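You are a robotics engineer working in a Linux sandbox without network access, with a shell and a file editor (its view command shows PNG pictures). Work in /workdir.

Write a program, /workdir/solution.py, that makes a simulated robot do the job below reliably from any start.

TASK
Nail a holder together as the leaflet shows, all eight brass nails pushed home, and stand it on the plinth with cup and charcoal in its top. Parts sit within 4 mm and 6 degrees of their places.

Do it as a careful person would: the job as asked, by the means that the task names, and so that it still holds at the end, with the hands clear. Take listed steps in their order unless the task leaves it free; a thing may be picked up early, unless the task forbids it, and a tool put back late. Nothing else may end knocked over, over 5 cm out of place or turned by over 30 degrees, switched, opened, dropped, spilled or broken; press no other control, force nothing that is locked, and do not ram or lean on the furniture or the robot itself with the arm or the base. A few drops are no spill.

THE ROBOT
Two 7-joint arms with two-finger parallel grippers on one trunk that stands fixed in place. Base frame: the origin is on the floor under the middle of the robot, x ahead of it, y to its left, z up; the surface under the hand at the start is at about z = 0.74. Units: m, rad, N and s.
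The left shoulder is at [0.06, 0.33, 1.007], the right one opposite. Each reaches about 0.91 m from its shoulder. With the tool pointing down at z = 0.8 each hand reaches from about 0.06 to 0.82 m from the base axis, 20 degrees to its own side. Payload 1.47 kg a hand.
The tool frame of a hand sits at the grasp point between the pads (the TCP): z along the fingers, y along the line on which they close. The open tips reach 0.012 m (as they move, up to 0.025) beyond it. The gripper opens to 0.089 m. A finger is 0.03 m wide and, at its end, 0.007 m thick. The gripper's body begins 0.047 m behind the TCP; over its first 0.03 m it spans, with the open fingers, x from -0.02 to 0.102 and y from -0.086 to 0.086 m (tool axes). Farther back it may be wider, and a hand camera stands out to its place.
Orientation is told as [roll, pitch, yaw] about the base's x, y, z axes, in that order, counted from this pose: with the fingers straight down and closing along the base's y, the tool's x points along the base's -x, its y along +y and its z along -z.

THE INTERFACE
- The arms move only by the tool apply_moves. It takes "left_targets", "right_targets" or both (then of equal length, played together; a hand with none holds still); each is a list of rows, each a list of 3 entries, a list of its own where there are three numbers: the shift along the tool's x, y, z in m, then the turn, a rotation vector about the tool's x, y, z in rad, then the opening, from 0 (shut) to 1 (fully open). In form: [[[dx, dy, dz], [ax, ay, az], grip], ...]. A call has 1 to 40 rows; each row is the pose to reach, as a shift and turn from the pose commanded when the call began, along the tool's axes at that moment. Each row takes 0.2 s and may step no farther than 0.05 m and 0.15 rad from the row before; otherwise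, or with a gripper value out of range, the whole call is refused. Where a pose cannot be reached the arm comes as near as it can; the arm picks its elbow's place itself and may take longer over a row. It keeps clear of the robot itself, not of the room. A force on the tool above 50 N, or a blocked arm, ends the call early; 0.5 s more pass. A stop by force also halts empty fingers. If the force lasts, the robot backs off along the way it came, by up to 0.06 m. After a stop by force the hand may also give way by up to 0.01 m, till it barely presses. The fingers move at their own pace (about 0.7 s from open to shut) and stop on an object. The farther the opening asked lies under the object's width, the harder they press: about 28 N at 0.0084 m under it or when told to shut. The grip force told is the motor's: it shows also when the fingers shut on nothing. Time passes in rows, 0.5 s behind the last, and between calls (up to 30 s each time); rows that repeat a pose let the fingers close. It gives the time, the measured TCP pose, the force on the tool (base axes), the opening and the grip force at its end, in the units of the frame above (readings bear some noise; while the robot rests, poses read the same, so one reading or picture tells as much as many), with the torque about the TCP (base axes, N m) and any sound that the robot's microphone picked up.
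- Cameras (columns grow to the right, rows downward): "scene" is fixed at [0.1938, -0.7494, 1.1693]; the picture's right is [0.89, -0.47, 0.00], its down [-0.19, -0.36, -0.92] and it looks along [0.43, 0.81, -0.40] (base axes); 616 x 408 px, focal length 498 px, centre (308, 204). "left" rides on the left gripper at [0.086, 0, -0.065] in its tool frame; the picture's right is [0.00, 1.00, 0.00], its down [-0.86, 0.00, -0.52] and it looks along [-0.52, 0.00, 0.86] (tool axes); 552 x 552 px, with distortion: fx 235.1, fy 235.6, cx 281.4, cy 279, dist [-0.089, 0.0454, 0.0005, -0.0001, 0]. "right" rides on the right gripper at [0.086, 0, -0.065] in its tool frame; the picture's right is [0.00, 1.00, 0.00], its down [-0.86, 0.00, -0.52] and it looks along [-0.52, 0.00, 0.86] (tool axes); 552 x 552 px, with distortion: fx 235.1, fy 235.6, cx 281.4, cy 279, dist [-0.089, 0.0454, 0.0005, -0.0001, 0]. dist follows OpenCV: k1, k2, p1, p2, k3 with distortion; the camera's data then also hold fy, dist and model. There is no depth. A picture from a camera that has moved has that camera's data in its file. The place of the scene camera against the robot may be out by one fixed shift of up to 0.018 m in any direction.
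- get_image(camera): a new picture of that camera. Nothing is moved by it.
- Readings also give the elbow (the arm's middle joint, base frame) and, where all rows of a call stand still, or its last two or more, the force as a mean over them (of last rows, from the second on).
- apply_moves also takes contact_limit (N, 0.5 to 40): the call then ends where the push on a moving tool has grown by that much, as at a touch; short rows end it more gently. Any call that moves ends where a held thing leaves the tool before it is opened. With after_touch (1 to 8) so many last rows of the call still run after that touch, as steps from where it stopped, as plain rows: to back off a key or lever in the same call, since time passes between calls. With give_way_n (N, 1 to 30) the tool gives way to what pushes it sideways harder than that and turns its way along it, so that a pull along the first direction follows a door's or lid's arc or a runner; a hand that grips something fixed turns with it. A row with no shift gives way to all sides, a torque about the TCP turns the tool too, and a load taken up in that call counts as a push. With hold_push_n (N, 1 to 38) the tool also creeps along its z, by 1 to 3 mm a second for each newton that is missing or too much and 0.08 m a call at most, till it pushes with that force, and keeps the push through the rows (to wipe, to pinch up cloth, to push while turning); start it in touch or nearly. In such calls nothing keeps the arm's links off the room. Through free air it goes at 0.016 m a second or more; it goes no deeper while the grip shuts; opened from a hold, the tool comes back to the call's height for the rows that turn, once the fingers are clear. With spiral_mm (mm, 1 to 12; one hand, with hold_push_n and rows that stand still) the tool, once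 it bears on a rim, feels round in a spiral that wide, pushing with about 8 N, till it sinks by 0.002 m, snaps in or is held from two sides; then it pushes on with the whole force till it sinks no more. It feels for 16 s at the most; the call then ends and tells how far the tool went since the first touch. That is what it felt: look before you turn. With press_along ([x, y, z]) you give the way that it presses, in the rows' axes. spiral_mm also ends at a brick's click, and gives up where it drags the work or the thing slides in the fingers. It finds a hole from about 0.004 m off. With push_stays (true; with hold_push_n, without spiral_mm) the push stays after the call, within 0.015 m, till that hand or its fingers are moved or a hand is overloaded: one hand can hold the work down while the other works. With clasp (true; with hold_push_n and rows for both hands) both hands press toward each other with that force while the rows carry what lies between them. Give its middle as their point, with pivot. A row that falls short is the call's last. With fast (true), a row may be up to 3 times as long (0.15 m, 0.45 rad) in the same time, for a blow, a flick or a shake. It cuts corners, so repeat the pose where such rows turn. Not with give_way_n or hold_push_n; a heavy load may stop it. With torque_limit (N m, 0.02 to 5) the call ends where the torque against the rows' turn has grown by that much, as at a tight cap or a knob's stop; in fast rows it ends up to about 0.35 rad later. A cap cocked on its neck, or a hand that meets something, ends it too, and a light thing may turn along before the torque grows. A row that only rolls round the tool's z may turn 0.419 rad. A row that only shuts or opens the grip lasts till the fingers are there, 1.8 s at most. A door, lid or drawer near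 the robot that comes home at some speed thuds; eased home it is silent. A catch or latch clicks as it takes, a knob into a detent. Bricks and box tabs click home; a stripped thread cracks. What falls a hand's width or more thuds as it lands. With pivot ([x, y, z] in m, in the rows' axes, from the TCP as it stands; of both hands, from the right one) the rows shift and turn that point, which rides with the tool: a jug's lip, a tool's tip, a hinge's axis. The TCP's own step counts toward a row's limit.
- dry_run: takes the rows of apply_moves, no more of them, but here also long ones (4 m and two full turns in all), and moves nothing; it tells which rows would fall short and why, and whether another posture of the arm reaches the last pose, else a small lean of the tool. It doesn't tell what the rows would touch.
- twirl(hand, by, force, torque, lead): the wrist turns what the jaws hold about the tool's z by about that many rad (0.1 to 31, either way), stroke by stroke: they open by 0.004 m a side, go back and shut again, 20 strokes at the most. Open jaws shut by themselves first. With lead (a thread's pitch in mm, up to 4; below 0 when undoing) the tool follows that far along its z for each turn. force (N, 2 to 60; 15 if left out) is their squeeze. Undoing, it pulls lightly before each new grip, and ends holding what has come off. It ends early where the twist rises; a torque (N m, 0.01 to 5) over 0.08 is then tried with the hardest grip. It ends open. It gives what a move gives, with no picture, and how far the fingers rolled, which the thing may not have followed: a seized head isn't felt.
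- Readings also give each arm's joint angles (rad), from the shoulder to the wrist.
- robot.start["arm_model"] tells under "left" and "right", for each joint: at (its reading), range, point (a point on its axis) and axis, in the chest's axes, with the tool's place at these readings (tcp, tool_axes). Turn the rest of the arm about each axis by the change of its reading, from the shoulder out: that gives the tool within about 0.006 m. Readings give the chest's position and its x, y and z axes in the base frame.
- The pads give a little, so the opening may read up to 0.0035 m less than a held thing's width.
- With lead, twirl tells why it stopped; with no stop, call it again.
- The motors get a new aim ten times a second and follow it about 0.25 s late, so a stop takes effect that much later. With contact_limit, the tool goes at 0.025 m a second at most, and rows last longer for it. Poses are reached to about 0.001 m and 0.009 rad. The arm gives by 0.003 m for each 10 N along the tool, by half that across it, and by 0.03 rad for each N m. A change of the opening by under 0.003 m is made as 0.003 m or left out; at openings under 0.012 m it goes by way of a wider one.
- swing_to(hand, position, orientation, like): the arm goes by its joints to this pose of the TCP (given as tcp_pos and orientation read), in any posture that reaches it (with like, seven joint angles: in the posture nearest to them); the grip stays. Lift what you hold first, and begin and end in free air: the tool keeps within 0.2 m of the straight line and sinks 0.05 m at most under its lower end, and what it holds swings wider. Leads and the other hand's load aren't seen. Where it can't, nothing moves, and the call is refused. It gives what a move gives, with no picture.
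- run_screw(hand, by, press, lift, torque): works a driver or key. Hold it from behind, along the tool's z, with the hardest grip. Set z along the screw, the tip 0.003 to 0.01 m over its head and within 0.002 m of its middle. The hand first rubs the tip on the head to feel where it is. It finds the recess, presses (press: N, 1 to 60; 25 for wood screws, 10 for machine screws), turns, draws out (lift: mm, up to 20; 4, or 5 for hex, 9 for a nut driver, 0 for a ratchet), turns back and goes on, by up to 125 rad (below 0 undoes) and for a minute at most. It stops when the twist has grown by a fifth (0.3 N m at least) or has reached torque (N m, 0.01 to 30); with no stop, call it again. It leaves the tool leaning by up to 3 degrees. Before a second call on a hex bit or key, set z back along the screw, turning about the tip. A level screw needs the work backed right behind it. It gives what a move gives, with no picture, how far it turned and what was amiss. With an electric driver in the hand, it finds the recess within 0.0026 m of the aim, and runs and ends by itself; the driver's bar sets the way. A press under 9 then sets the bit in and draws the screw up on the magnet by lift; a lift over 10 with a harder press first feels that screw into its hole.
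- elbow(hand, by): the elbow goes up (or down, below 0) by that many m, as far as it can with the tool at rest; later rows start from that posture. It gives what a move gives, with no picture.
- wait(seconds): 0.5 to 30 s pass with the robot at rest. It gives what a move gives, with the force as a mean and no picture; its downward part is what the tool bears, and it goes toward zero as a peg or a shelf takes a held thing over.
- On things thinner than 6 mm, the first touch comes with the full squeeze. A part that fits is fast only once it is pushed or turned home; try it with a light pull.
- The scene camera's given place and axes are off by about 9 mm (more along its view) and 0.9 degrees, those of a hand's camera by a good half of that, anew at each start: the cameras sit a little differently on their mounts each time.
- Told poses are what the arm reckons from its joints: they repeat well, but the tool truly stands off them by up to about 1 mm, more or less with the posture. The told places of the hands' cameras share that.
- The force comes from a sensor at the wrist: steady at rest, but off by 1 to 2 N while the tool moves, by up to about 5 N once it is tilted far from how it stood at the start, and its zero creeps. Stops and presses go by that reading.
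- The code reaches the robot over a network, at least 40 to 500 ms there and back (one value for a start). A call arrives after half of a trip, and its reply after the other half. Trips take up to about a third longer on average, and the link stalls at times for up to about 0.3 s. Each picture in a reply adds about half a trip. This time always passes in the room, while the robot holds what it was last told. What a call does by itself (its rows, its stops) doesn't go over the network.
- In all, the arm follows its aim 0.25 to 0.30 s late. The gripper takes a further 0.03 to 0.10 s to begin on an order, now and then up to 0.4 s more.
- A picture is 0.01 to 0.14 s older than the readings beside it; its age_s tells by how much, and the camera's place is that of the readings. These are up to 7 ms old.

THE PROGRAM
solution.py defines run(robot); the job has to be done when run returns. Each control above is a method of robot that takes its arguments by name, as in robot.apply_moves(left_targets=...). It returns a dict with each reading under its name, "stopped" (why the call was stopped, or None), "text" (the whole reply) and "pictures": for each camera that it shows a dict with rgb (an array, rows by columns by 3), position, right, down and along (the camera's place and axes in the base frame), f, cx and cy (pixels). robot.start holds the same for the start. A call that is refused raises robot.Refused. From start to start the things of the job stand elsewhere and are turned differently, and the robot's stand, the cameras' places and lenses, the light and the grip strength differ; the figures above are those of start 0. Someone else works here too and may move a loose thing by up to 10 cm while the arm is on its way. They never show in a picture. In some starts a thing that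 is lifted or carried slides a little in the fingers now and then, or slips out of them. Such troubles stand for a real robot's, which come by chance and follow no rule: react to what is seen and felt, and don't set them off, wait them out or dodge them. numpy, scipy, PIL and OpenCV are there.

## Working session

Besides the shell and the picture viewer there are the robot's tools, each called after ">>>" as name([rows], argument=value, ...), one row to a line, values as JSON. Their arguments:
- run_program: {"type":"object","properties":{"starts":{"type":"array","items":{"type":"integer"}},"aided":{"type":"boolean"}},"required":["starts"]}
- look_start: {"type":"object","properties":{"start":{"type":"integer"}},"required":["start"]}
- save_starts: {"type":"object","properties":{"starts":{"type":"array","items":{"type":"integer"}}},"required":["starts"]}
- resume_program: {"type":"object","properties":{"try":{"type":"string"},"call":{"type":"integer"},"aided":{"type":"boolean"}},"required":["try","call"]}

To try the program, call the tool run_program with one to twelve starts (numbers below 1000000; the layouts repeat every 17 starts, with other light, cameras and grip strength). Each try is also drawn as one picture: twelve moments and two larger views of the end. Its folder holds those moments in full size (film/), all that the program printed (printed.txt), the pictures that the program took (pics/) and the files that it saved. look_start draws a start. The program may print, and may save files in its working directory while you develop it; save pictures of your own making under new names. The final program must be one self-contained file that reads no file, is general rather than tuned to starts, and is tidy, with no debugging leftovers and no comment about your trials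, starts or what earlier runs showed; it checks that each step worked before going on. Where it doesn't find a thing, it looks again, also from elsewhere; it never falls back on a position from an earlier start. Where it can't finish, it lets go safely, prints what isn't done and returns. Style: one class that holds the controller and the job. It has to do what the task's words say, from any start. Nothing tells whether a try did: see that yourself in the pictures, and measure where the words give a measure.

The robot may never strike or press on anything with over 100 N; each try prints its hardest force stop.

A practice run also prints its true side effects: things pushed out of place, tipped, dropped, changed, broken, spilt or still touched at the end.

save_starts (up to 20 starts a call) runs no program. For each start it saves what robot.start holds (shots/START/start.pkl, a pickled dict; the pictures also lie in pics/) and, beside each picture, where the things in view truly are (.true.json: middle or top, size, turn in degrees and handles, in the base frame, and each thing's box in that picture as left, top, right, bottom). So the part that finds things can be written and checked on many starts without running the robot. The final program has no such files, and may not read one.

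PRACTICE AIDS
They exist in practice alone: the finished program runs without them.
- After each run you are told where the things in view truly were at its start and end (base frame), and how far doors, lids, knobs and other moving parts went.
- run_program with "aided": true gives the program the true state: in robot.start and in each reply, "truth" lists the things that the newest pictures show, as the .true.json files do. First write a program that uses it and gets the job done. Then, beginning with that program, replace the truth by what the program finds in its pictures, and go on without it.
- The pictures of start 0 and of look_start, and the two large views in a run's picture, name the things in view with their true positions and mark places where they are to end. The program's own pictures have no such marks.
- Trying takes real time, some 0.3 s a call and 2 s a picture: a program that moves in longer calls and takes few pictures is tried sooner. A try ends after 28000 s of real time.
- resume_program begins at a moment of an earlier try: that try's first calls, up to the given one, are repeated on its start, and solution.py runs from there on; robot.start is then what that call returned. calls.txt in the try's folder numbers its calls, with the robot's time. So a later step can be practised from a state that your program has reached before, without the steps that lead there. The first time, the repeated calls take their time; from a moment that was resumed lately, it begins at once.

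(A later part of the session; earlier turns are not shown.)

>>> run_program(starts=[74,91,108,119,120,123,126,128,129,130,133,134], aided=true)

```text
start 74: the program ran to its end; ended at 1481 s after 780 calls; force stops 0; side effects: none; picture: runs/034_start74/film.png
truly, at the start (base frame, m): small plinth middle [0.435, -0.163, 0.76], turned -102.0 degrees; drilled side panel middle [0.301, 0.376, 0.78], turned -105.0 degrees; drilled side panel middle [0.255, 0.388, 0.78], turned -105.0 degrees; drilled keyhole panel middle [0.439, 0.306, 0.764], turned -180.0 degrees; drilled keyhole panel middle [0.438, 0.431, 0.764], turned -180.0 degrees; tin cup middle [0.443, -0.294, 0.76], turned -149.0 degrees; charcoal tablet middle [0.274, -0.036, 0.748], turned -171.0 degrees; brass dome nail middle [0.229, -0.036, 0.744], turned 139.0 degrees; brass dome nail middle [0.28, -0.381, 0.744], turned 114.0 degrees; brass dome nail middle [0.619, -0.268, 0.744], turned 135.0 degrees; brass dome nail middle [0.315, -0.332, 0.744], turned 86.0 degrees; brass dome nail middle [0.247, 0.079, 0.744], turned -152.0 degrees; brass dome nail middle [0.264, 0.039, 0.744], turned 52.0 degrees; brass dome nail middle [0.299, -0.119, 0.744], turned 6.0 degrees; brass dome nail middle [0.366, -0.433, 0.744], turned -115.0 degrees; leaflet middle [0.648, 0.046, 0.873], turned -91.0 degrees
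truly, at the end (base frame, m): small plinth middle [0.429, -0.163, 0.76], turned -104.0 degrees; drilled side panel middle [0.465, -0.172, 0.835], turned 166.0 degrees; drilled side panel middle [0.391, -0.153, 0.835], turned -15.0 degrees; drilled keyhole panel middle [0.42, -0.194, 0.836], turned 75.0 degrees; drilled keyhole panel middle [0.436, -0.132, 0.836], turned -105.0 degrees; tin cup middle [0.43, -0.163, 0.884], turned -104.0 degrees; charcoal tablet middle [0.431, -0.163, 0.876], turned -167.0 degrees; brass dome nail middle [0.467, -0.146, 0.785], turned 165.0 degrees; brass dome nail middle [0.378, -0.184, 0.885], turned -14.0 degrees; brass dome nail middle [0.402, -0.129, 0.785], turned 165.0 degrees; brass dome nail middle [0.46, -0.205, 0.885], turned -15.0 degrees; brass dome nail middle [0.389, -0.18, 0.785], turned -16.0 degrees; brass dome nail middle [0.395, -0.12, 0.885], turned -16.0 degrees; brass dome nail middle [0.454, -0.197, 0.785], turned -15.0 degrees; brass dome nail middle [0.477, -0.142, 0.885], turned 167.0 degrees; panel rest middle [0.439, 0.365, 0.75], turned -89.0 degrees
truly, parts that move: light switch turns from -8 (shut) to 8 (open) degrees: 8 at the start, 8 to 8 on the way, 8 at the end
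T#210 the right hand missed the nail 8
T#632 FORCED plinth
T#658 the holder doesn't come to rest where it should
T#675 the holder isn't to be seen in the right hand
The holder is nailed together and stands on the plinth with cup and charcoal.
real 2673 cpu 273

start 91: the program ran to its end; ended at 1343 s after 721 calls; force stops 0; side effects: none; picture: runs/034_start91/film.png
truly, at the start (base frame, m): small plinth middle [0.435, -0.163, 0.76], turned -102.0 degrees; drilled side panel middle [0.301, 0.376, 0.78], turned -105.0 degrees; drilled side panel middle [0.255, 0.388, 0.78], turned -105.0 degrees; drilled keyhole panel middle [0.439, 0.306, 0.764], turned -180.0 degrees; drilled keyhole panel middle [0.438, 0.431, 0.764], turned -180.0 degrees; tin cup middle [0.443, -0.294, 0.76], turned -149.0 degrees; charcoal tablet middle [0.274, -0.036, 0.748], turned -171.0 degrees; brass dome nail middle [0.229, -0.036, 0.744], turned 139.0 degrees; brass dome nail middle [0.28, -0.381, 0.744], turned 114.0 degrees; brass dome nail middle [0.315, -0.332, 0.744], turned 86.0 degrees; brass dome nail middle [0.247, 0.079, 0.744], turned -152.0 degrees; brass dome nail middle [0.264, 0.039, 0.744], turned 52.0 degrees; brass dome nail middle [0.299, -0.119, 0.744], turned 6.0 degrees; brass dome nail middle [0.366, -0.433, 0.744], turned -115.0 degrees; leaflet middle [0.648, 0.046, 0.873], turned -91.0 degrees; nail block middle [0.312, -0.22, 0.746], turned -90.0 degrees
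truly, at the end (base frame, m): small plinth middle [0.435, -0.163, 0.76], turned -102.0 degrees; drilled side panel middle [0.473, -0.172, 0.835], turned 167.0 degrees; drilled side panel middle [0.4, -0.156, 0.835], turned -12.0 degrees; drilled keyhole panel middle [0.429, -0.195, 0.836], turned 78.0 degrees; drilled keyhole panel middle [0.443, -0.133, 0.836], turned -102.0 degrees; tin cup middle [0.438, -0.165, 0.884], turned -103.0 degrees; charcoal tablet middle [0.437, -0.165, 0.876], turned 131.0 degrees; brass dome nail middle [0.389, -0.187, 0.885], turned -11.0 degrees; brass dome nail middle [0.47, -0.205, 0.885], turned -12.0 degrees; brass dome nail middle [0.398, -0.183, 0.785], turned -13.0 degrees; brass dome nail middle [0.463, -0.197, 0.785], turned -14.0 degrees; panel rest middle [0.439, 0.366, 0.75], turned -90.0 degrees; nail block middle [0.312, -0.22, 0.746], turned -90.0 degrees; slotted block middle [0.278, 0.382, 0.754], turned -105.0 degrees; leaflet middle [0.648, 0.046, 0.873], turned -91.0 degrees
T#644 FORCED plinth
The holder is nailed together and stands on the plinth with cup and charcoal.
real 2355 cpu 230

start 108: the program ran to its end; ended at 1560 s after 739 calls; force stops 0; side effects: none; picture: runs/034_start108/film.png
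truly, at the start (base frame, m): small plinth middle [0.435, -0.163, 0.76], turned -102.0 degrees; drilled side panel middle [0.301, 0.376, 0.78], turned -105.0 degrees; drilled side panel middle [0.255, 0.388, 0.78], turned -105.0 degrees; drilled keyhole panel middle [0.439, 0.306, 0.764], turned -180.0 degrees; drilled keyhole panel middle [0.438, 0.431, 0.764], turned -180.0 degrees; tin cup middle [0.443, -0.294, 0.76], turned -149.0 degrees; charcoal tablet middle [0.274, -0.036, 0.748], turned -171.0 degrees; brass dome nail middle [0.229, -0.036, 0.744], turned 139.0 degrees; brass dome nail middle [0.28, -0.381, 0.744], turned 114.0 degrees; brass dome nail middle [0.619, -0.268, 0.744], turned 135.0 degrees; brass dome nail middle [0.315, -0.332, 0.744], turned 86.0 degrees; brass dome nail middle [0.247, 0.079, 0.744], turned -152.0 degrees; brass dome nail middle [0.264, 0.039, 0.744], turned 52.0 degrees; brass dome nail middle [0.299, -0.119, 0.744], turned 6.0 degrees; brass dome nail middle [0.366, -0.433, 0.744], turned -115.0 degrees; leaflet middle [0.648, 0.046, 0.873], turned -91.0 degrees
truly, at the end (base frame, m): small plinth middle [0.435, -0.164, 0.76], turned -102.0 degrees; drilled side panel middle [0.472, -0.172, 0.835], turned 168.0 degrees; drilled side panel middle [0.398, -0.157, 0.835], turned -11.0 degrees; drilled keyhole panel middle [0.429, -0.196, 0.836], turned 78.0 degrees; drilled keyhole panel middle [0.442, -0.133, 0.836], turned -102.0 degrees; tin cup middle [0.436, -0.165, 0.884], turned -102.0 degrees; charcoal tablet middle [0.436, -0.163, 0.876], turned 117.0 degrees; brass dome nail middle [0.469, -0.205, 0.885], turned 169.0 degrees; brass dome nail middle [0.387, -0.188, 0.885], turned -13.0 degrees; brass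 dome nail middle [0.397, -0.184, 0.785], turned -11.0 degrees; brass dome nail middle [0.462, -0.197, 0.785], turned -12.0 degrees; panel rest middle [0.439, 0.366, 0.75], turned -90.0 degrees; nail block middle [0.312, -0.22, 0.746], turned -90.0 degrees; slotted block middle [0.278, 0.382, 0.754], turned -105.0 degrees; leaflet middle [0.648, 0.046, 0.873], turned -91.0 degrees
T#138 the nail 2 isn't where it was
T#667 FORCED plinth
The holder is nailed together and stands on the plinth with cup and charcoal.
real 2485 cpu 273

start 119: the program ran to its end; ended at 1243 s after 688 calls; force stops 0; side effects: none; picture: runs/034_start119/film.png
truly, at the start (base frame, m): small plinth middle [0.582, -0.112, 0.76], turned -143.0 degrees; drilled side panel middle [0.465, 0.355, 0.78], turned -90.0 degrees; drilled side panel middle [0.417, 0.355, 0.78], turned -90.0 degrees; drilled keyhole panel middle [0.603, 0.369, 0.764], turned 173.0 degrees; drilled keyhole panel middle [0.618, 0.493, 0.764], turned 173.0 degrees; tin cup middle [0.433, -0.009, 0.76], turned 56.0 degrees; charcoal tablet middle [0.487, -0.308, 0.748], turned 15.0 degrees; brass dome nail middle [0.419, -0.34, 0.744], turned 139.0 degrees; brass dome nail middle [0.659, -0.259, 0.744], turned 104.0 degrees; brass dome nail middle [0.396, 0.097, 0.744], turned -157.0 degrees; brass dome nail middle [0.663, -0.347, 0.744], turned -26.0 degrees; brass dome nail middle [0.427, 0.167, 0.744], turned 12.0 degrees; nail block middle [0.462, -0.17, 0.746], turned -90.0 degrees; slotted block middle [0.441, 0.355, 0.754], turned -90.0 degrees; leaflet middle [0.79, 0.081, 0.873], turned -90.0 degrees; panel rest middle [0.61, 0.429, 0.75], turned -97.0 degrees
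truly, at the end (base frame, m): small plinth middle [0.601, -0.146, 0.76], turned -141.0 degrees; drilled side panel middle [0.623, -0.175, 0.835], turned 129.0 degrees; drilled side panel middle [0.577, -0.117, 0.835], turned -51.0 degrees; drilled keyhole panel middle [0.575, -0.166, 0.836], turned 39.0 degrees; drilled keyhole panel middle [0.625, -0.126, 0.836], turned -141.0 degrees; tin cup middle [0.601, -0.147, 0.884], turned 38.0 degrees; charcoal tablet middle [0.602, -0.147, 0.876], turned -88.0 degrees; brass dome nail middle [0.6, -0.189, 0.785], turned 130.0 degrees; brass dome nail middle [0.559, -0.137, 0.785], turned -51.0 degrees; slotted block middle [0.441, 0.355, 0.754], turned -90.0 degrees; nail block middle [0.462, -0.17, 0.746], turned -90.0 degrees; panel rest middle [0.61, 0.429, 0.75], turned -97.0 degrees; leaflet middle [0.79, 0.081, 0.873], turned -90.0 degrees
T#584 the plinth isn't where it was
T#613 FORCED plinth
The holder is nailed together and stands on the plinth with cup and charcoal.
real 2050 cpu 160

start 120: the program ran to its end; ended at 1311 s after 753 calls; force stops 0; side effects: none; picture: runs/034_start120/film.png
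truly, at the start (base frame, m): small plinth middle [0.607, -0.075, 0.76], turned -90.0 degrees; drilled side panel middle [0.441, 0.482, 0.78], turned -88.0 degrees; drilled side panel middle [0.393, 0.481, 0.78], turned -88.0 degrees; drilled keyhole panel middle [0.702, 0.436, 0.764], turned -152.0 degrees; drilled keyhole panel middle [0.642, 0.546, 0.764], turned -152.0 degrees; tin cup middle [0.574, -0.222, 0.76], turned 88.0 degrees; charcoal tablet middle [0.461, -0.274, 0.748], turned -50.0 degrees; brass dome nail middle [0.4, 0.079, 0.744], turned -108.0 degrees; brass dome nail middle [0.522, -0.311, 0.744], turned 138.0 degrees; brass dome nail middle [0.389, -0.226, 0.744], turned -62.0 degrees; brass dome nail middle [0.393, 0.031, 0.744], turned -4.0 degrees; brass dome nail middle [0.468, 0.051, 0.744], turned -33.0 degrees; nail block middle [0.462, -0.12, 0.746], turned -90.0 degrees; leaflet middle [0.798, 0.123, 0.873], turned -91.0 degrees
truly, at the end (base frame, m): small plinth middle [0.608, -0.075, 0.76], turned -90.0 degrees; drilled side panel middle [0.57, -0.075, 0.835], turned 0.0 degrees; drilled side panel middle [0.646, -0.076, 0.835], turned -179.0 degrees; drilled keyhole panel middle [0.608, -0.043, 0.836], turned -90.0 degrees; drilled keyhole panel middle [0.608, -0.108, 0.836], turned 90.0 degrees; tin cup middle [0.611, -0.075, 0.884], turned -90.0 degrees; brass dome nail middle [0.575, -0.102, 0.785], turned 1.0 degrees; brass dome nail middle [0.566, -0.108, 0.885], turned 179.0 degrees; brass dome nail middle [0.642, -0.102, 0.785], turned -66.0 degrees; slotted block middle [0.416, 0.481, 0.754], turned -88.0 degrees; nail block middle [0.462, -0.12, 0.746], turned -90.0 degrees; panel rest middle [0.673, 0.489,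 0.75], turned -62.0 degrees; leaflet middle [0.798, 0.123, 0.873], turned -91.0 degrees
truly, parts that move: light switch turns from -8 (shut) to 8 (open) degrees: 8 at the start, 8 to 8 on the way, 8 at the end
T#570 the nail 1 isn't to be seen in the left hand
T#668 FORCED plinth
T#700 the cup isn't where it was
The holder is nailed together and stands on the plinth with cup and charcoal.
real 2232 cpu 194

start 123: the program ran to its end; ended at 1674 s after 818 calls; force stops 0; side effects: none; picture: runs/034_start123/film.png
truly, at the start (base frame, m): small plinth middle [0.305, 0.037, 0.76], turned -8.0 degrees; drilled side panel middle [0.359, 0.286, 0.78], turned -99.0 degrees; drilled side panel middle [0.312, 0.294, 0.78], turned -99.0 degrees; drilled keyhole panel middle [0.498, 0.289, 0.764], turned 179.0 degrees; drilled keyhole panel middle [0.5, 0.414, 0.764], turned 179.0 degrees; tin cup middle [0.602, -0.26, 0.76], turned -100.0 degrees; charcoal tablet middle [0.302, -0.4, 0.748], turned -149.0 degrees; brass dome nail middle [0.527, -0.173, 0.744], turned -132.0 degrees; brass dome nail middle [0.291, -0.293, 0.744], turned -16.0 degrees; brass dome nail middle [0.439, -0.459, 0.744], turned 161.0 degrees; brass dome nail middle [0.533, -0.225, 0.744], turned 133.0 degrees; brass dome nail middle [0.47, -0.223, 0.744], turned 168.0 degrees; brass dome nail middle [0.441, -0.168, 0.744], turned -63.0 degrees; brass dome nail middle [0.441, -0.268, 0.744], turned 112.0 degrees; brass dome nail middle [0.668, -0.354, 0.744], turned 66.0 degrees; nail block middle [0.362, -0.27, 0.746], turned -90.0 degrees
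truly, at the end (base frame, m): small plinth middle [0.306, 0.037, 0.76], turned -8.0 degrees; drilled side panel middle [0.302, 0.0, 0.835], turned 82.0 degrees; drilled side panel middle [0.312, 0.074, 0.835], turned -98.0 degrees; drilled keyhole panel middle [0.276, 0.041, 0.836], turned -8.0 degrees; drilled keyhole panel middle [0.339, 0.033, 0.836], turned 172.0 degrees; tin cup middle [0.602, -0.26, 0.76], turned -100.0 degrees; charcoal tablet middle [0.302, -0.4, 0.748], turned -149.0 degrees; brass dome nail middle [0.281, 0.082, 0.885], turned 141.0 degrees; brass dome nail middle [0.269, 0.001, 0.885], turned -99.0 degrees; brass dome nail middle [0.277, 0.008, 0.785], turned -105.0 degrees; brass dome nail middle [0.286, 0.074, 0.785], turned -98.0 degrees; slotted block middle [0.335, 0.29, 0.754], turned -99.0 degrees; panel rest middle [0.499, 0.349, 0.75], turned -91.0 degrees; nail block middle [0.362, -0.27, 0.746], turned -90.0 degrees; leaflet middle [0.699, 0.044, 0.873], turned -89.0 degrees
T#463 a nail is loose
T#480 the fallen nail 9 slipped out of the right hand
T#769 FORCED plinth
T#803 the right arm finds no free way
T#803 the right arm finds no free way
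T#803 the right arm finds no free way
T#803 the right arm finds no free way
T#803 the right arm finds no free way
T#803 the right arm finds no free way
T#803 the right arm finds no free way
T#803 the right arm finds no free way
Stopped because the right arm finds no free way. Not done: hang the cup in the holder; lay the charcoal in the cup
real 3098 cpu 280

start 126: the program ran to its end; ended at 1242 s after 669 calls; force stops 0; side effects: none; picture: runs/034_start126/film.png
truly, at the start (base frame, m): small plinth middle [0.554, -0.366, 0.76], turned 125.0 degrees; drilled side panel middle [0.335, 0.212, 0.78], turned -90.0 degrees; drilled side panel middle [0.287, 0.211, 0.78], turned -90.0 degrees; drilled keyhole panel middle [0.531, 0.297, 0.764], turned -179.0 degrees; drilled keyhole panel middle [0.529, 0.422, 0.764], turned -179.0 degrees; tin cup middle [0.31, -0.447, 0.76], turned -51.0 degrees; charcoal tablet middle [0.305, -0.149, 0.748], turned -34.0 degrees; brass dome nail middle [0.333, -0.028, 0.744], turned 120.0 degrees; brass dome nail middle [0.444, -0.348, 0.744], turned -159.0 degrees; brass dome nail middle [0.434, -0.407, 0.744], turned 148.0 degrees; brass dome nail middle [0.282, -0.205, 0.744], turned 149.0 degrees; brass dome nail middle [0.459, -0.247, 0.744], turned 76.0 degrees; brass dome nail middle [0.346, 0.036, 0.744], turned -70.0 degrees; brass dome nail middle [0.557, -0.265, 0.744], turned -73.0 degrees; brass dome nail middle [0.504, -0.27, 0.744], turned 52.0 degrees; leaflet middle [0.697, -0.001, 0.873], turned -90.0 degrees
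truly, at the end (base frame, m): small plinth middle [0.554, -0.366, 0.76], turned 125.0 degrees; drilled side panel middle [0.524, -0.388, 0.835], turned 34.0 degrees; drilled side panel middle [0.586, -0.346, 0.835], turned -146.0 degrees; drilled keyhole panel middle [0.536, -0.34, 0.836], turned -56.0 degrees; drilled keyhole panel middle [0.573, -0.393, 0.836], turned 124.0 degrees; tin cup middle [0.556, -0.366, 0.884], turned -56.0 degrees; charcoal tablet middle [0.557, -0.369, 0.876], turned -152.0 degrees; brass dome nail middle [0.597, -0.37, 0.785], turned 34.0 degrees; brass dome nail middle [0.607, -0.37, 0.885], turned 34.0 degrees; brass dome nail middle [0.539, -0.417, 0.885], turned 35.0 degrees; brass dome nail middle [0.542, -0.407, 0.785], turned 35.0 degrees; panel rest middle [0.53, 0.357, 0.75], turned -89.0 degrees; slotted block middle [0.31, 0.212, 0.754], turned -89.0 degrees; nail block middle [0.362, -0.27, 0.746], turned -90.0 degrees; brass thumb nut middle [0.48, 0.65, 0.747], turned -90.0 degrees; leaflet middle [0.697, -0.001, 0.873], turned -90.0 degrees
truly, parts that move: light switch turns from -8 (shut) to 8 (open) degrees: 8 at the start, 8 to 8 on the way, 8 at the end
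T#601 FORCED plinth
The holder is nailed together and stands on the plinth with cup and charcoal.
real 2038 cpu 173

start 128: the program ran to its end; ended at 1874 s after 877 calls; force stops 0; side effects: none; picture: runs/034_start128/film.png
truly, at the start (base frame, m): small plinth middle [0.553, -0.188, 0.76], turned -77.0 degrees; drilled side panel middle [0.414, 0.326, 0.78], turned -104.0 degrees; drilled side panel middle [0.367, 0.338, 0.78], turned -104.0 degrees; drilled keyhole panel middle [0.558, 0.344, 0.764], turned 170.0 degrees; drilled keyhole panel middle [0.58, 0.467, 0.764], turned 170.0 degrees; tin cup middle [0.642, -0.362, 0.76], turned 169.0 degrees; charcoal tablet middle [0.455, -0.393, 0.748], turned 168.0 degrees; brass dome nail middle [0.532, -0.338, 0.744], turned -128.0 degrees; brass dome nail middle [0.387, 0.049, 0.744], turned 7.0 degrees; brass dome nail middle [0.411, -0.363, 0.744], turned 56.0 degrees; brass dome nail middle [0.351, 0.01, 0.744], turned -23.0 degrees; brass dome nail middle [0.353, -0.35, 0.744], turned 29.0 degrees; brass dome nail middle [0.527, -0.28, 0.744], turned 38.0 degrees; brass dome nail middle [0.342, -0.306, 0.744], turned -82.0 degrees; brass dome nail middle [0.39, -0.083, 0.744], turned -47.0 degrees; leaflet middle [0.746, 0.04, 0.873], turned -90.0 degrees
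truly, at the end (base frame, m): small plinth middle [0.553, -0.188, 0.76], turned -77.0 degrees; drilled side panel middle [0.346, -0.334, 0.784], turned -50.0 degrees; drilled side panel middle [0.293, -0.387, 0.775], turned -40.0 degrees; drilled keyhole panel middle [0.315, -0.363, 0.811], turned -44.0 degrees; drilled keyhole panel middle [0.323, -0.358, 0.748], turned -45.0 degrees; tin cup middle [0.642, -0.362, 0.76], turned 169.0 degrees; charcoal tablet middle [0.455, -0.393, 0.748], turned 168.0 degrees; brass dome nail middle [0.374, -0.375, 0.812], turned -117.0 degrees; brass dome nail middle [0.31, -0.298, 0.816], turned 64.0 degrees; brass dome nail middle [0.25, -0.358, 0.805], turned 58.0 degrees; brass dome nail middle [0.328, -0.421, 0.803], turned 65.0 degrees; nail block middle [0.412, -0.22, 0.746], turned -90.0 degrees; panel rest middle [0.569, 0.403, 0.75], turned -100.0 degrees; brass thumb nut middle [0.595, 0.7, 0.747], turned -90.0 degrees; brass thumb nut middle [0.53, 0.7, 0.747], turned -90.0 degrees; slotted block middle [0.39, 0.332, 0.754], turned -104.0 degrees
T#594 FORCED plinth
T#618 the holder isn't to be seen in the right hand
T#634 the holder isn't to be seen in the right hand
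T#693 the holder isn't to be seen
T#739 the holder isn't to be seen
T#784 the holder isn't to be seen
T#831 the holder isn't to be seen
T#876 the holder isn't to be seen
Stopped because the holder isn't to be seen. Not done: stand the holder on the plinth; hang the cup in the holder; lay the charcoal in the cup
real 3043 cpu 519

start 129: the program ran to its end; ended at 1415 s after 711 calls; force stops 0; side effects: none; picture: runs/034_start129/film.png
truly, at the start (base frame, m): small plinth middle [0.576, -0.227, 0.76], turned -96.0 degrees; drilled side panel middle [0.47, 0.322, 0.78], turned -98.0 degrees; drilled side panel middle [0.423, 0.328, 0.78], turned -98.0 degrees; drilled keyhole panel middle [0.628, 0.295, 0.764], turned -169.0 degrees; drilled keyhole panel middle [0.603, 0.417, 0.764], turned -169.0 degrees; tin cup middle [0.566, -0.368, 0.76], turned -112.0 degrees; charcoal tablet middle [0.413, -0.065, 0.748], turned 28.0 degrees; brass dome nail middle [0.555, -0.468, 0.744], turned -173.0 degrees; brass dome nail middle [0.641, -0.38, 0.744], turned -63.0 degrees; brass dome nail middle [0.683, -0.445, 0.744], turned 176.0 degrees; brass dome nail middle [0.673, -0.289, 0.744], turned -168.0 degrees; brass dome nail middle [0.42, -0.01, 0.744], turned 172.0 degrees; nail block middle [0.462, -0.27, 0.746], turned -90.0 degrees; slotted block middle [0.447, 0.325, 0.754], turned -98.0 degrees; leaflet middle [0.796, -0.01, 0.873], turned -90.0 degrees; panel rest middle [0.616, 0.353, 0.75], turned -79.0 degrees
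truly, at the end (base frame, m): small plinth middle [0.577, -0.228, 0.76], turned -97.0 degrees; drilled side panel middle [0.615, -0.233, 0.835], turned 173.0 degrees; drilled side panel middle [0.54, -0.223, 0.835], turned -8.0 degrees; drilled keyhole panel middle [0.573, -0.26, 0.836], turned 82.0 degrees; drilled keyhole panel middle [0.582, -0.197, 0.836], turned -98.0 degrees; tin cup middle [0.578, -0.228, 0.884], turned -98.0 degrees; charcoal tablet middle [0.577, -0.227, 0.876], turned -71.0 degrees; brass dome nail middle [0.623, -0.202, 0.885], turned 171.0 degrees; brass dome nail middle [0.541, -0.19, 0.885], turned 171.0 degrees; brass dome nail middle [0.548, -0.198, 0.785], turned 172.0 degrees; brass dome nail middle [0.614, -0.207, 0.785], turned 173.0 degrees; brass dome nail middle [0.532, -0.255, 0.885], turned -133.0 degrees; slotted block middle [0.446, 0.325, 0.754], turned -98.0 degrees; nail block middle [0.462, -0.27, 0.746], turned -90.0 degrees; panel rest middle [0.616, 0.353, 0.75], turned -79.0 degrees; leaflet middle [0.796, -0.01, 0.873], turned -90.0 degrees
T#646 FORCED plinth
The holder is nailed together and stands on the plinth with cup and charcoal.
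real 2233 cpu 156

start 130: the program ran to its end; ended at 1525 s after 787 calls; force stops 0; side effects: none; picture: runs/034_start130/film.png
truly, at the start (base frame, m): small plinth middle [0.622, -0.12, 0.76], turned -68.0 degrees; drilled side panel middle [0.455, 0.367, 0.78], turned -74.0 degrees; drilled side panel middle [0.409, 0.354, 0.78], turned -74.0 degrees; drilled keyhole panel middle [0.661, 0.369, 0.764], turned 177.0 degrees; drilled keyhole panel middle [0.667, 0.494, 0.764], turned 177.0 degrees; tin cup middle [0.764, -0.303, 0.76], turned -80.0 degrees; charcoal tablet middle [0.551, -0.22, 0.748], turned -46.0 degrees; brass dome nail middle [0.437, -0.298, 0.744], turned -67.0 degrees; brass dome nail middle [0.451, -0.05, 0.744], turned 160.0 degrees; brass dome nail middle [0.394, -0.017, 0.744], turned 137.0 degrees; brass dome nail middle [0.394, -0.055, 0.744], turned -99.0 degrees; nail block middle [0.462, -0.17, 0.746], turned -90.0 degrees; slotted block middle [0.432, 0.361, 0.754], turned -74.0 degrees
truly, at the end (base frame, m): small plinth middle [0.622, -0.12, 0.76], turned -68.0 degrees; drilled side panel middle [0.658, -0.106, 0.835], turned -158.0 degrees; drilled side panel middle [0.589, -0.134, 0.835], turned 23.0 degrees; drilled keyhole panel middle [0.635, -0.15, 0.836], turned 112.0 degrees; drilled keyhole panel middle [0.611, -0.09, 0.836], turned -68.0 degrees; tin cup middle [0.623, -0.119, 0.884], turned -68.0 degrees; charcoal tablet middle [0.625, -0.12, 0.876], turned -25.0 degrees; brass dome nail middle [0.602, -0.157, 0.785], turned 21.0 degrees; brass dome nail middle [0.674, -0.135, 0.885], turned 20.0 degrees; brass dome nail middle [0.597, -0.166, 0.885], turned 26.0 degrees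; slotted block middle [0.432, 0.361, 0.754], turned -74.0 degrees; nail block middle [0.462, -0.17, 0.746], turned -90.0 degrees; panel rest middle [0.664, 0.429, 0.75], turned -93.0 degrees; leaflet middle [0.796, 0.09, 0.873], turned -90.0 degrees
truly, parts that move: light switch turns from -8 (shut) to 8 (open) degrees: 8 at the start, 8 to 8 on the way, 8 at the end
T#101 the right hand missed the nail 4
T#224 the nail 1 isn't where it was
T#603 the fallen nail 9 slipped out of the right hand
T#713 FORCED plinth
The holder is nailed together and stands on the plinth with cup and charcoal.
real 2395 cpu 192

start 133: the program ran to its end; ended at 1398 s after 777 calls; force stops 0; side effects: none; picture: runs/034_start133/film.png
truly, at the start (base frame, m): small plinth middle [0.647, -0.223, 0.76], turned -89.0 degrees; drilled side panel middle [0.527, 0.351, 0.78], turned -91.0 degrees; drilled side panel middle [0.479, 0.351, 0.78], turned -91.0 degrees; drilled keyhole panel middle [0.681, 0.275, 0.764], turned 179.0 degrees; drilled keyhole panel middle [0.684, 0.4, 0.764], turned 179.0 degrees; tin cup middle [0.651, -0.368, 0.76], turned 107.0 degrees; charcoal tablet middle [0.807, -0.391, 0.748], turned 48.0 degrees; brass dome nail middle [0.429, -0.405, 0.744], turned -147.0 degrees; brass dome nail middle [0.514, -0.384, 0.744], turned 12.0 degrees; brass dome nail middle [0.481, -0.443, 0.744], turned -43.0 degrees; nail block middle [0.512, -0.27, 0.746], turned -90.0 degrees
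truly, at the end (base frame, m): small plinth middle [0.647, -0.223, 0.76], turned -89.0 degrees; drilled side panel middle [0.685, -0.223, 0.835], turned -179.0 degrees; drilled side panel middle [0.61, -0.225, 0.835], turned 1.0 degrees; drilled keyhole panel middle [0.648, -0.256, 0.836], turned 91.0 degrees; drilled keyhole panel middle [0.647, -0.192, 0.836], turned -89.0 degrees; tin cup middle [0.649, -0.224, 0.884], turned 91.0 degrees; charcoal tablet middle [0.649, -0.223, 0.876], turned 150.0 degrees; brass dome nail middle [0.607, -0.258, 0.885], turned -10.0 degrees; brass dome nail middle [0.606, -0.192, 0.885], turned 180.0 degrees; brass dome nail middle [0.688, -0.191, 0.885], turned 1.0 degrees; slotted block middle [0.503, 0.351, 0.754], turned -91.0 degrees; nail block middle [0.512, -0.27, 0.746], turned -90.0 degrees; leaflet middle [0.846, -0.01, 0.873], turned -90.0 degrees; panel rest middle [0.682, 0.335, 0.75], turned -91.0 degrees; short slat middle [0.502, 0.66, 0.753], turned 0.0 degrees
T#708 FORCED plinth
The holder is nailed together and stands on the plinth with cup and charcoal.
real 2341 cpu 183

start 134: the program ran to its end; ended at 1607 s after 781 calls; force stops 0; side effects: none; picture: runs/034_start134/film.png
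truly, at the start (base frame, m): small plinth middle [0.648, -0.163, 0.76], turned 37.0 degrees; drilled side panel middle [0.503, 0.39, 0.78], turned -67.0 degrees; drilled side panel middle [0.459, 0.371, 0.78], turned -67.0 degrees; drilled keyhole panel middle [0.664, 0.318, 0.764], turned -172.0 degrees; drilled keyhole panel middle [0.647, 0.442, 0.764], turned -172.0 degrees; tin cup middle [0.752, -0.343, 0.76], turned 5.0 degrees; charcoal tablet middle [0.603, -0.37, 0.748], turned -173.0 degrees; brass dome nail middle [0.467, 0.132, 0.744], turned -37.0 degrees; brass dome nail middle [0.441, 0.059, 0.744], turned 58.0 degrees; brass dome nail middle [0.456, -0.345, 0.744], turned 38.0 degrees; brass dome nail middle [0.414, -0.114, 0.744], turned 107.0 degrees; nail block middle [0.506, -0.211, 0.746], turned -84.0 degrees
truly, at the end (base frame, m): small plinth middle [0.648, -0.163, 0.76], turned 37.0 degrees; drilled side panel middle [0.67, -0.194, 0.835], turned 127.0 degrees; drilled side panel middle [0.625, -0.133, 0.835], turned -53.0 degrees; drilled keyhole panel middle [0.621, -0.183, 0.836], turned 37.0 degrees; drilled keyhole panel middle [0.673, -0.144, 0.836], turned -143.0 degrees; tin cup middle [0.647, -0.163, 0.884], turned 37.0 degrees; charcoal tablet middle [0.646, -0.164, 0.876], turned -178.0 degrees; brass dome nail middle [0.646, -0.217, 0.885], turned -41.0 degrees; brass dome nail middle [0.646, -0.206, 0.785], turned 125.0 degrees; brass dome nail middle [0.606, -0.153, 0.785], turned 128.0 degrees; brass dome nail middle [0.596, -0.15, 0.885], turned -64.0 degrees; nail block middle [0.506, -0.211, 0.746], turned -84.0 degrees; panel rest middle [0.656, 0.378, 0.75], turned -83.0 degrees
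truly, parts that move: light switch turns from -8 (shut) to 8 (open) degrees: 8 at the start, 8 to 8 on the way, 8 at the end
T#63 the side panel 2 doesn't come to rest where it should
T#403 the right hand missed the nail 7
T#538 the left hand missed the nail 8
T#708 FORCED plinth
The holder is nailed together and stands on the plinth with cup and charcoal.
real 2460 cpu 168
```

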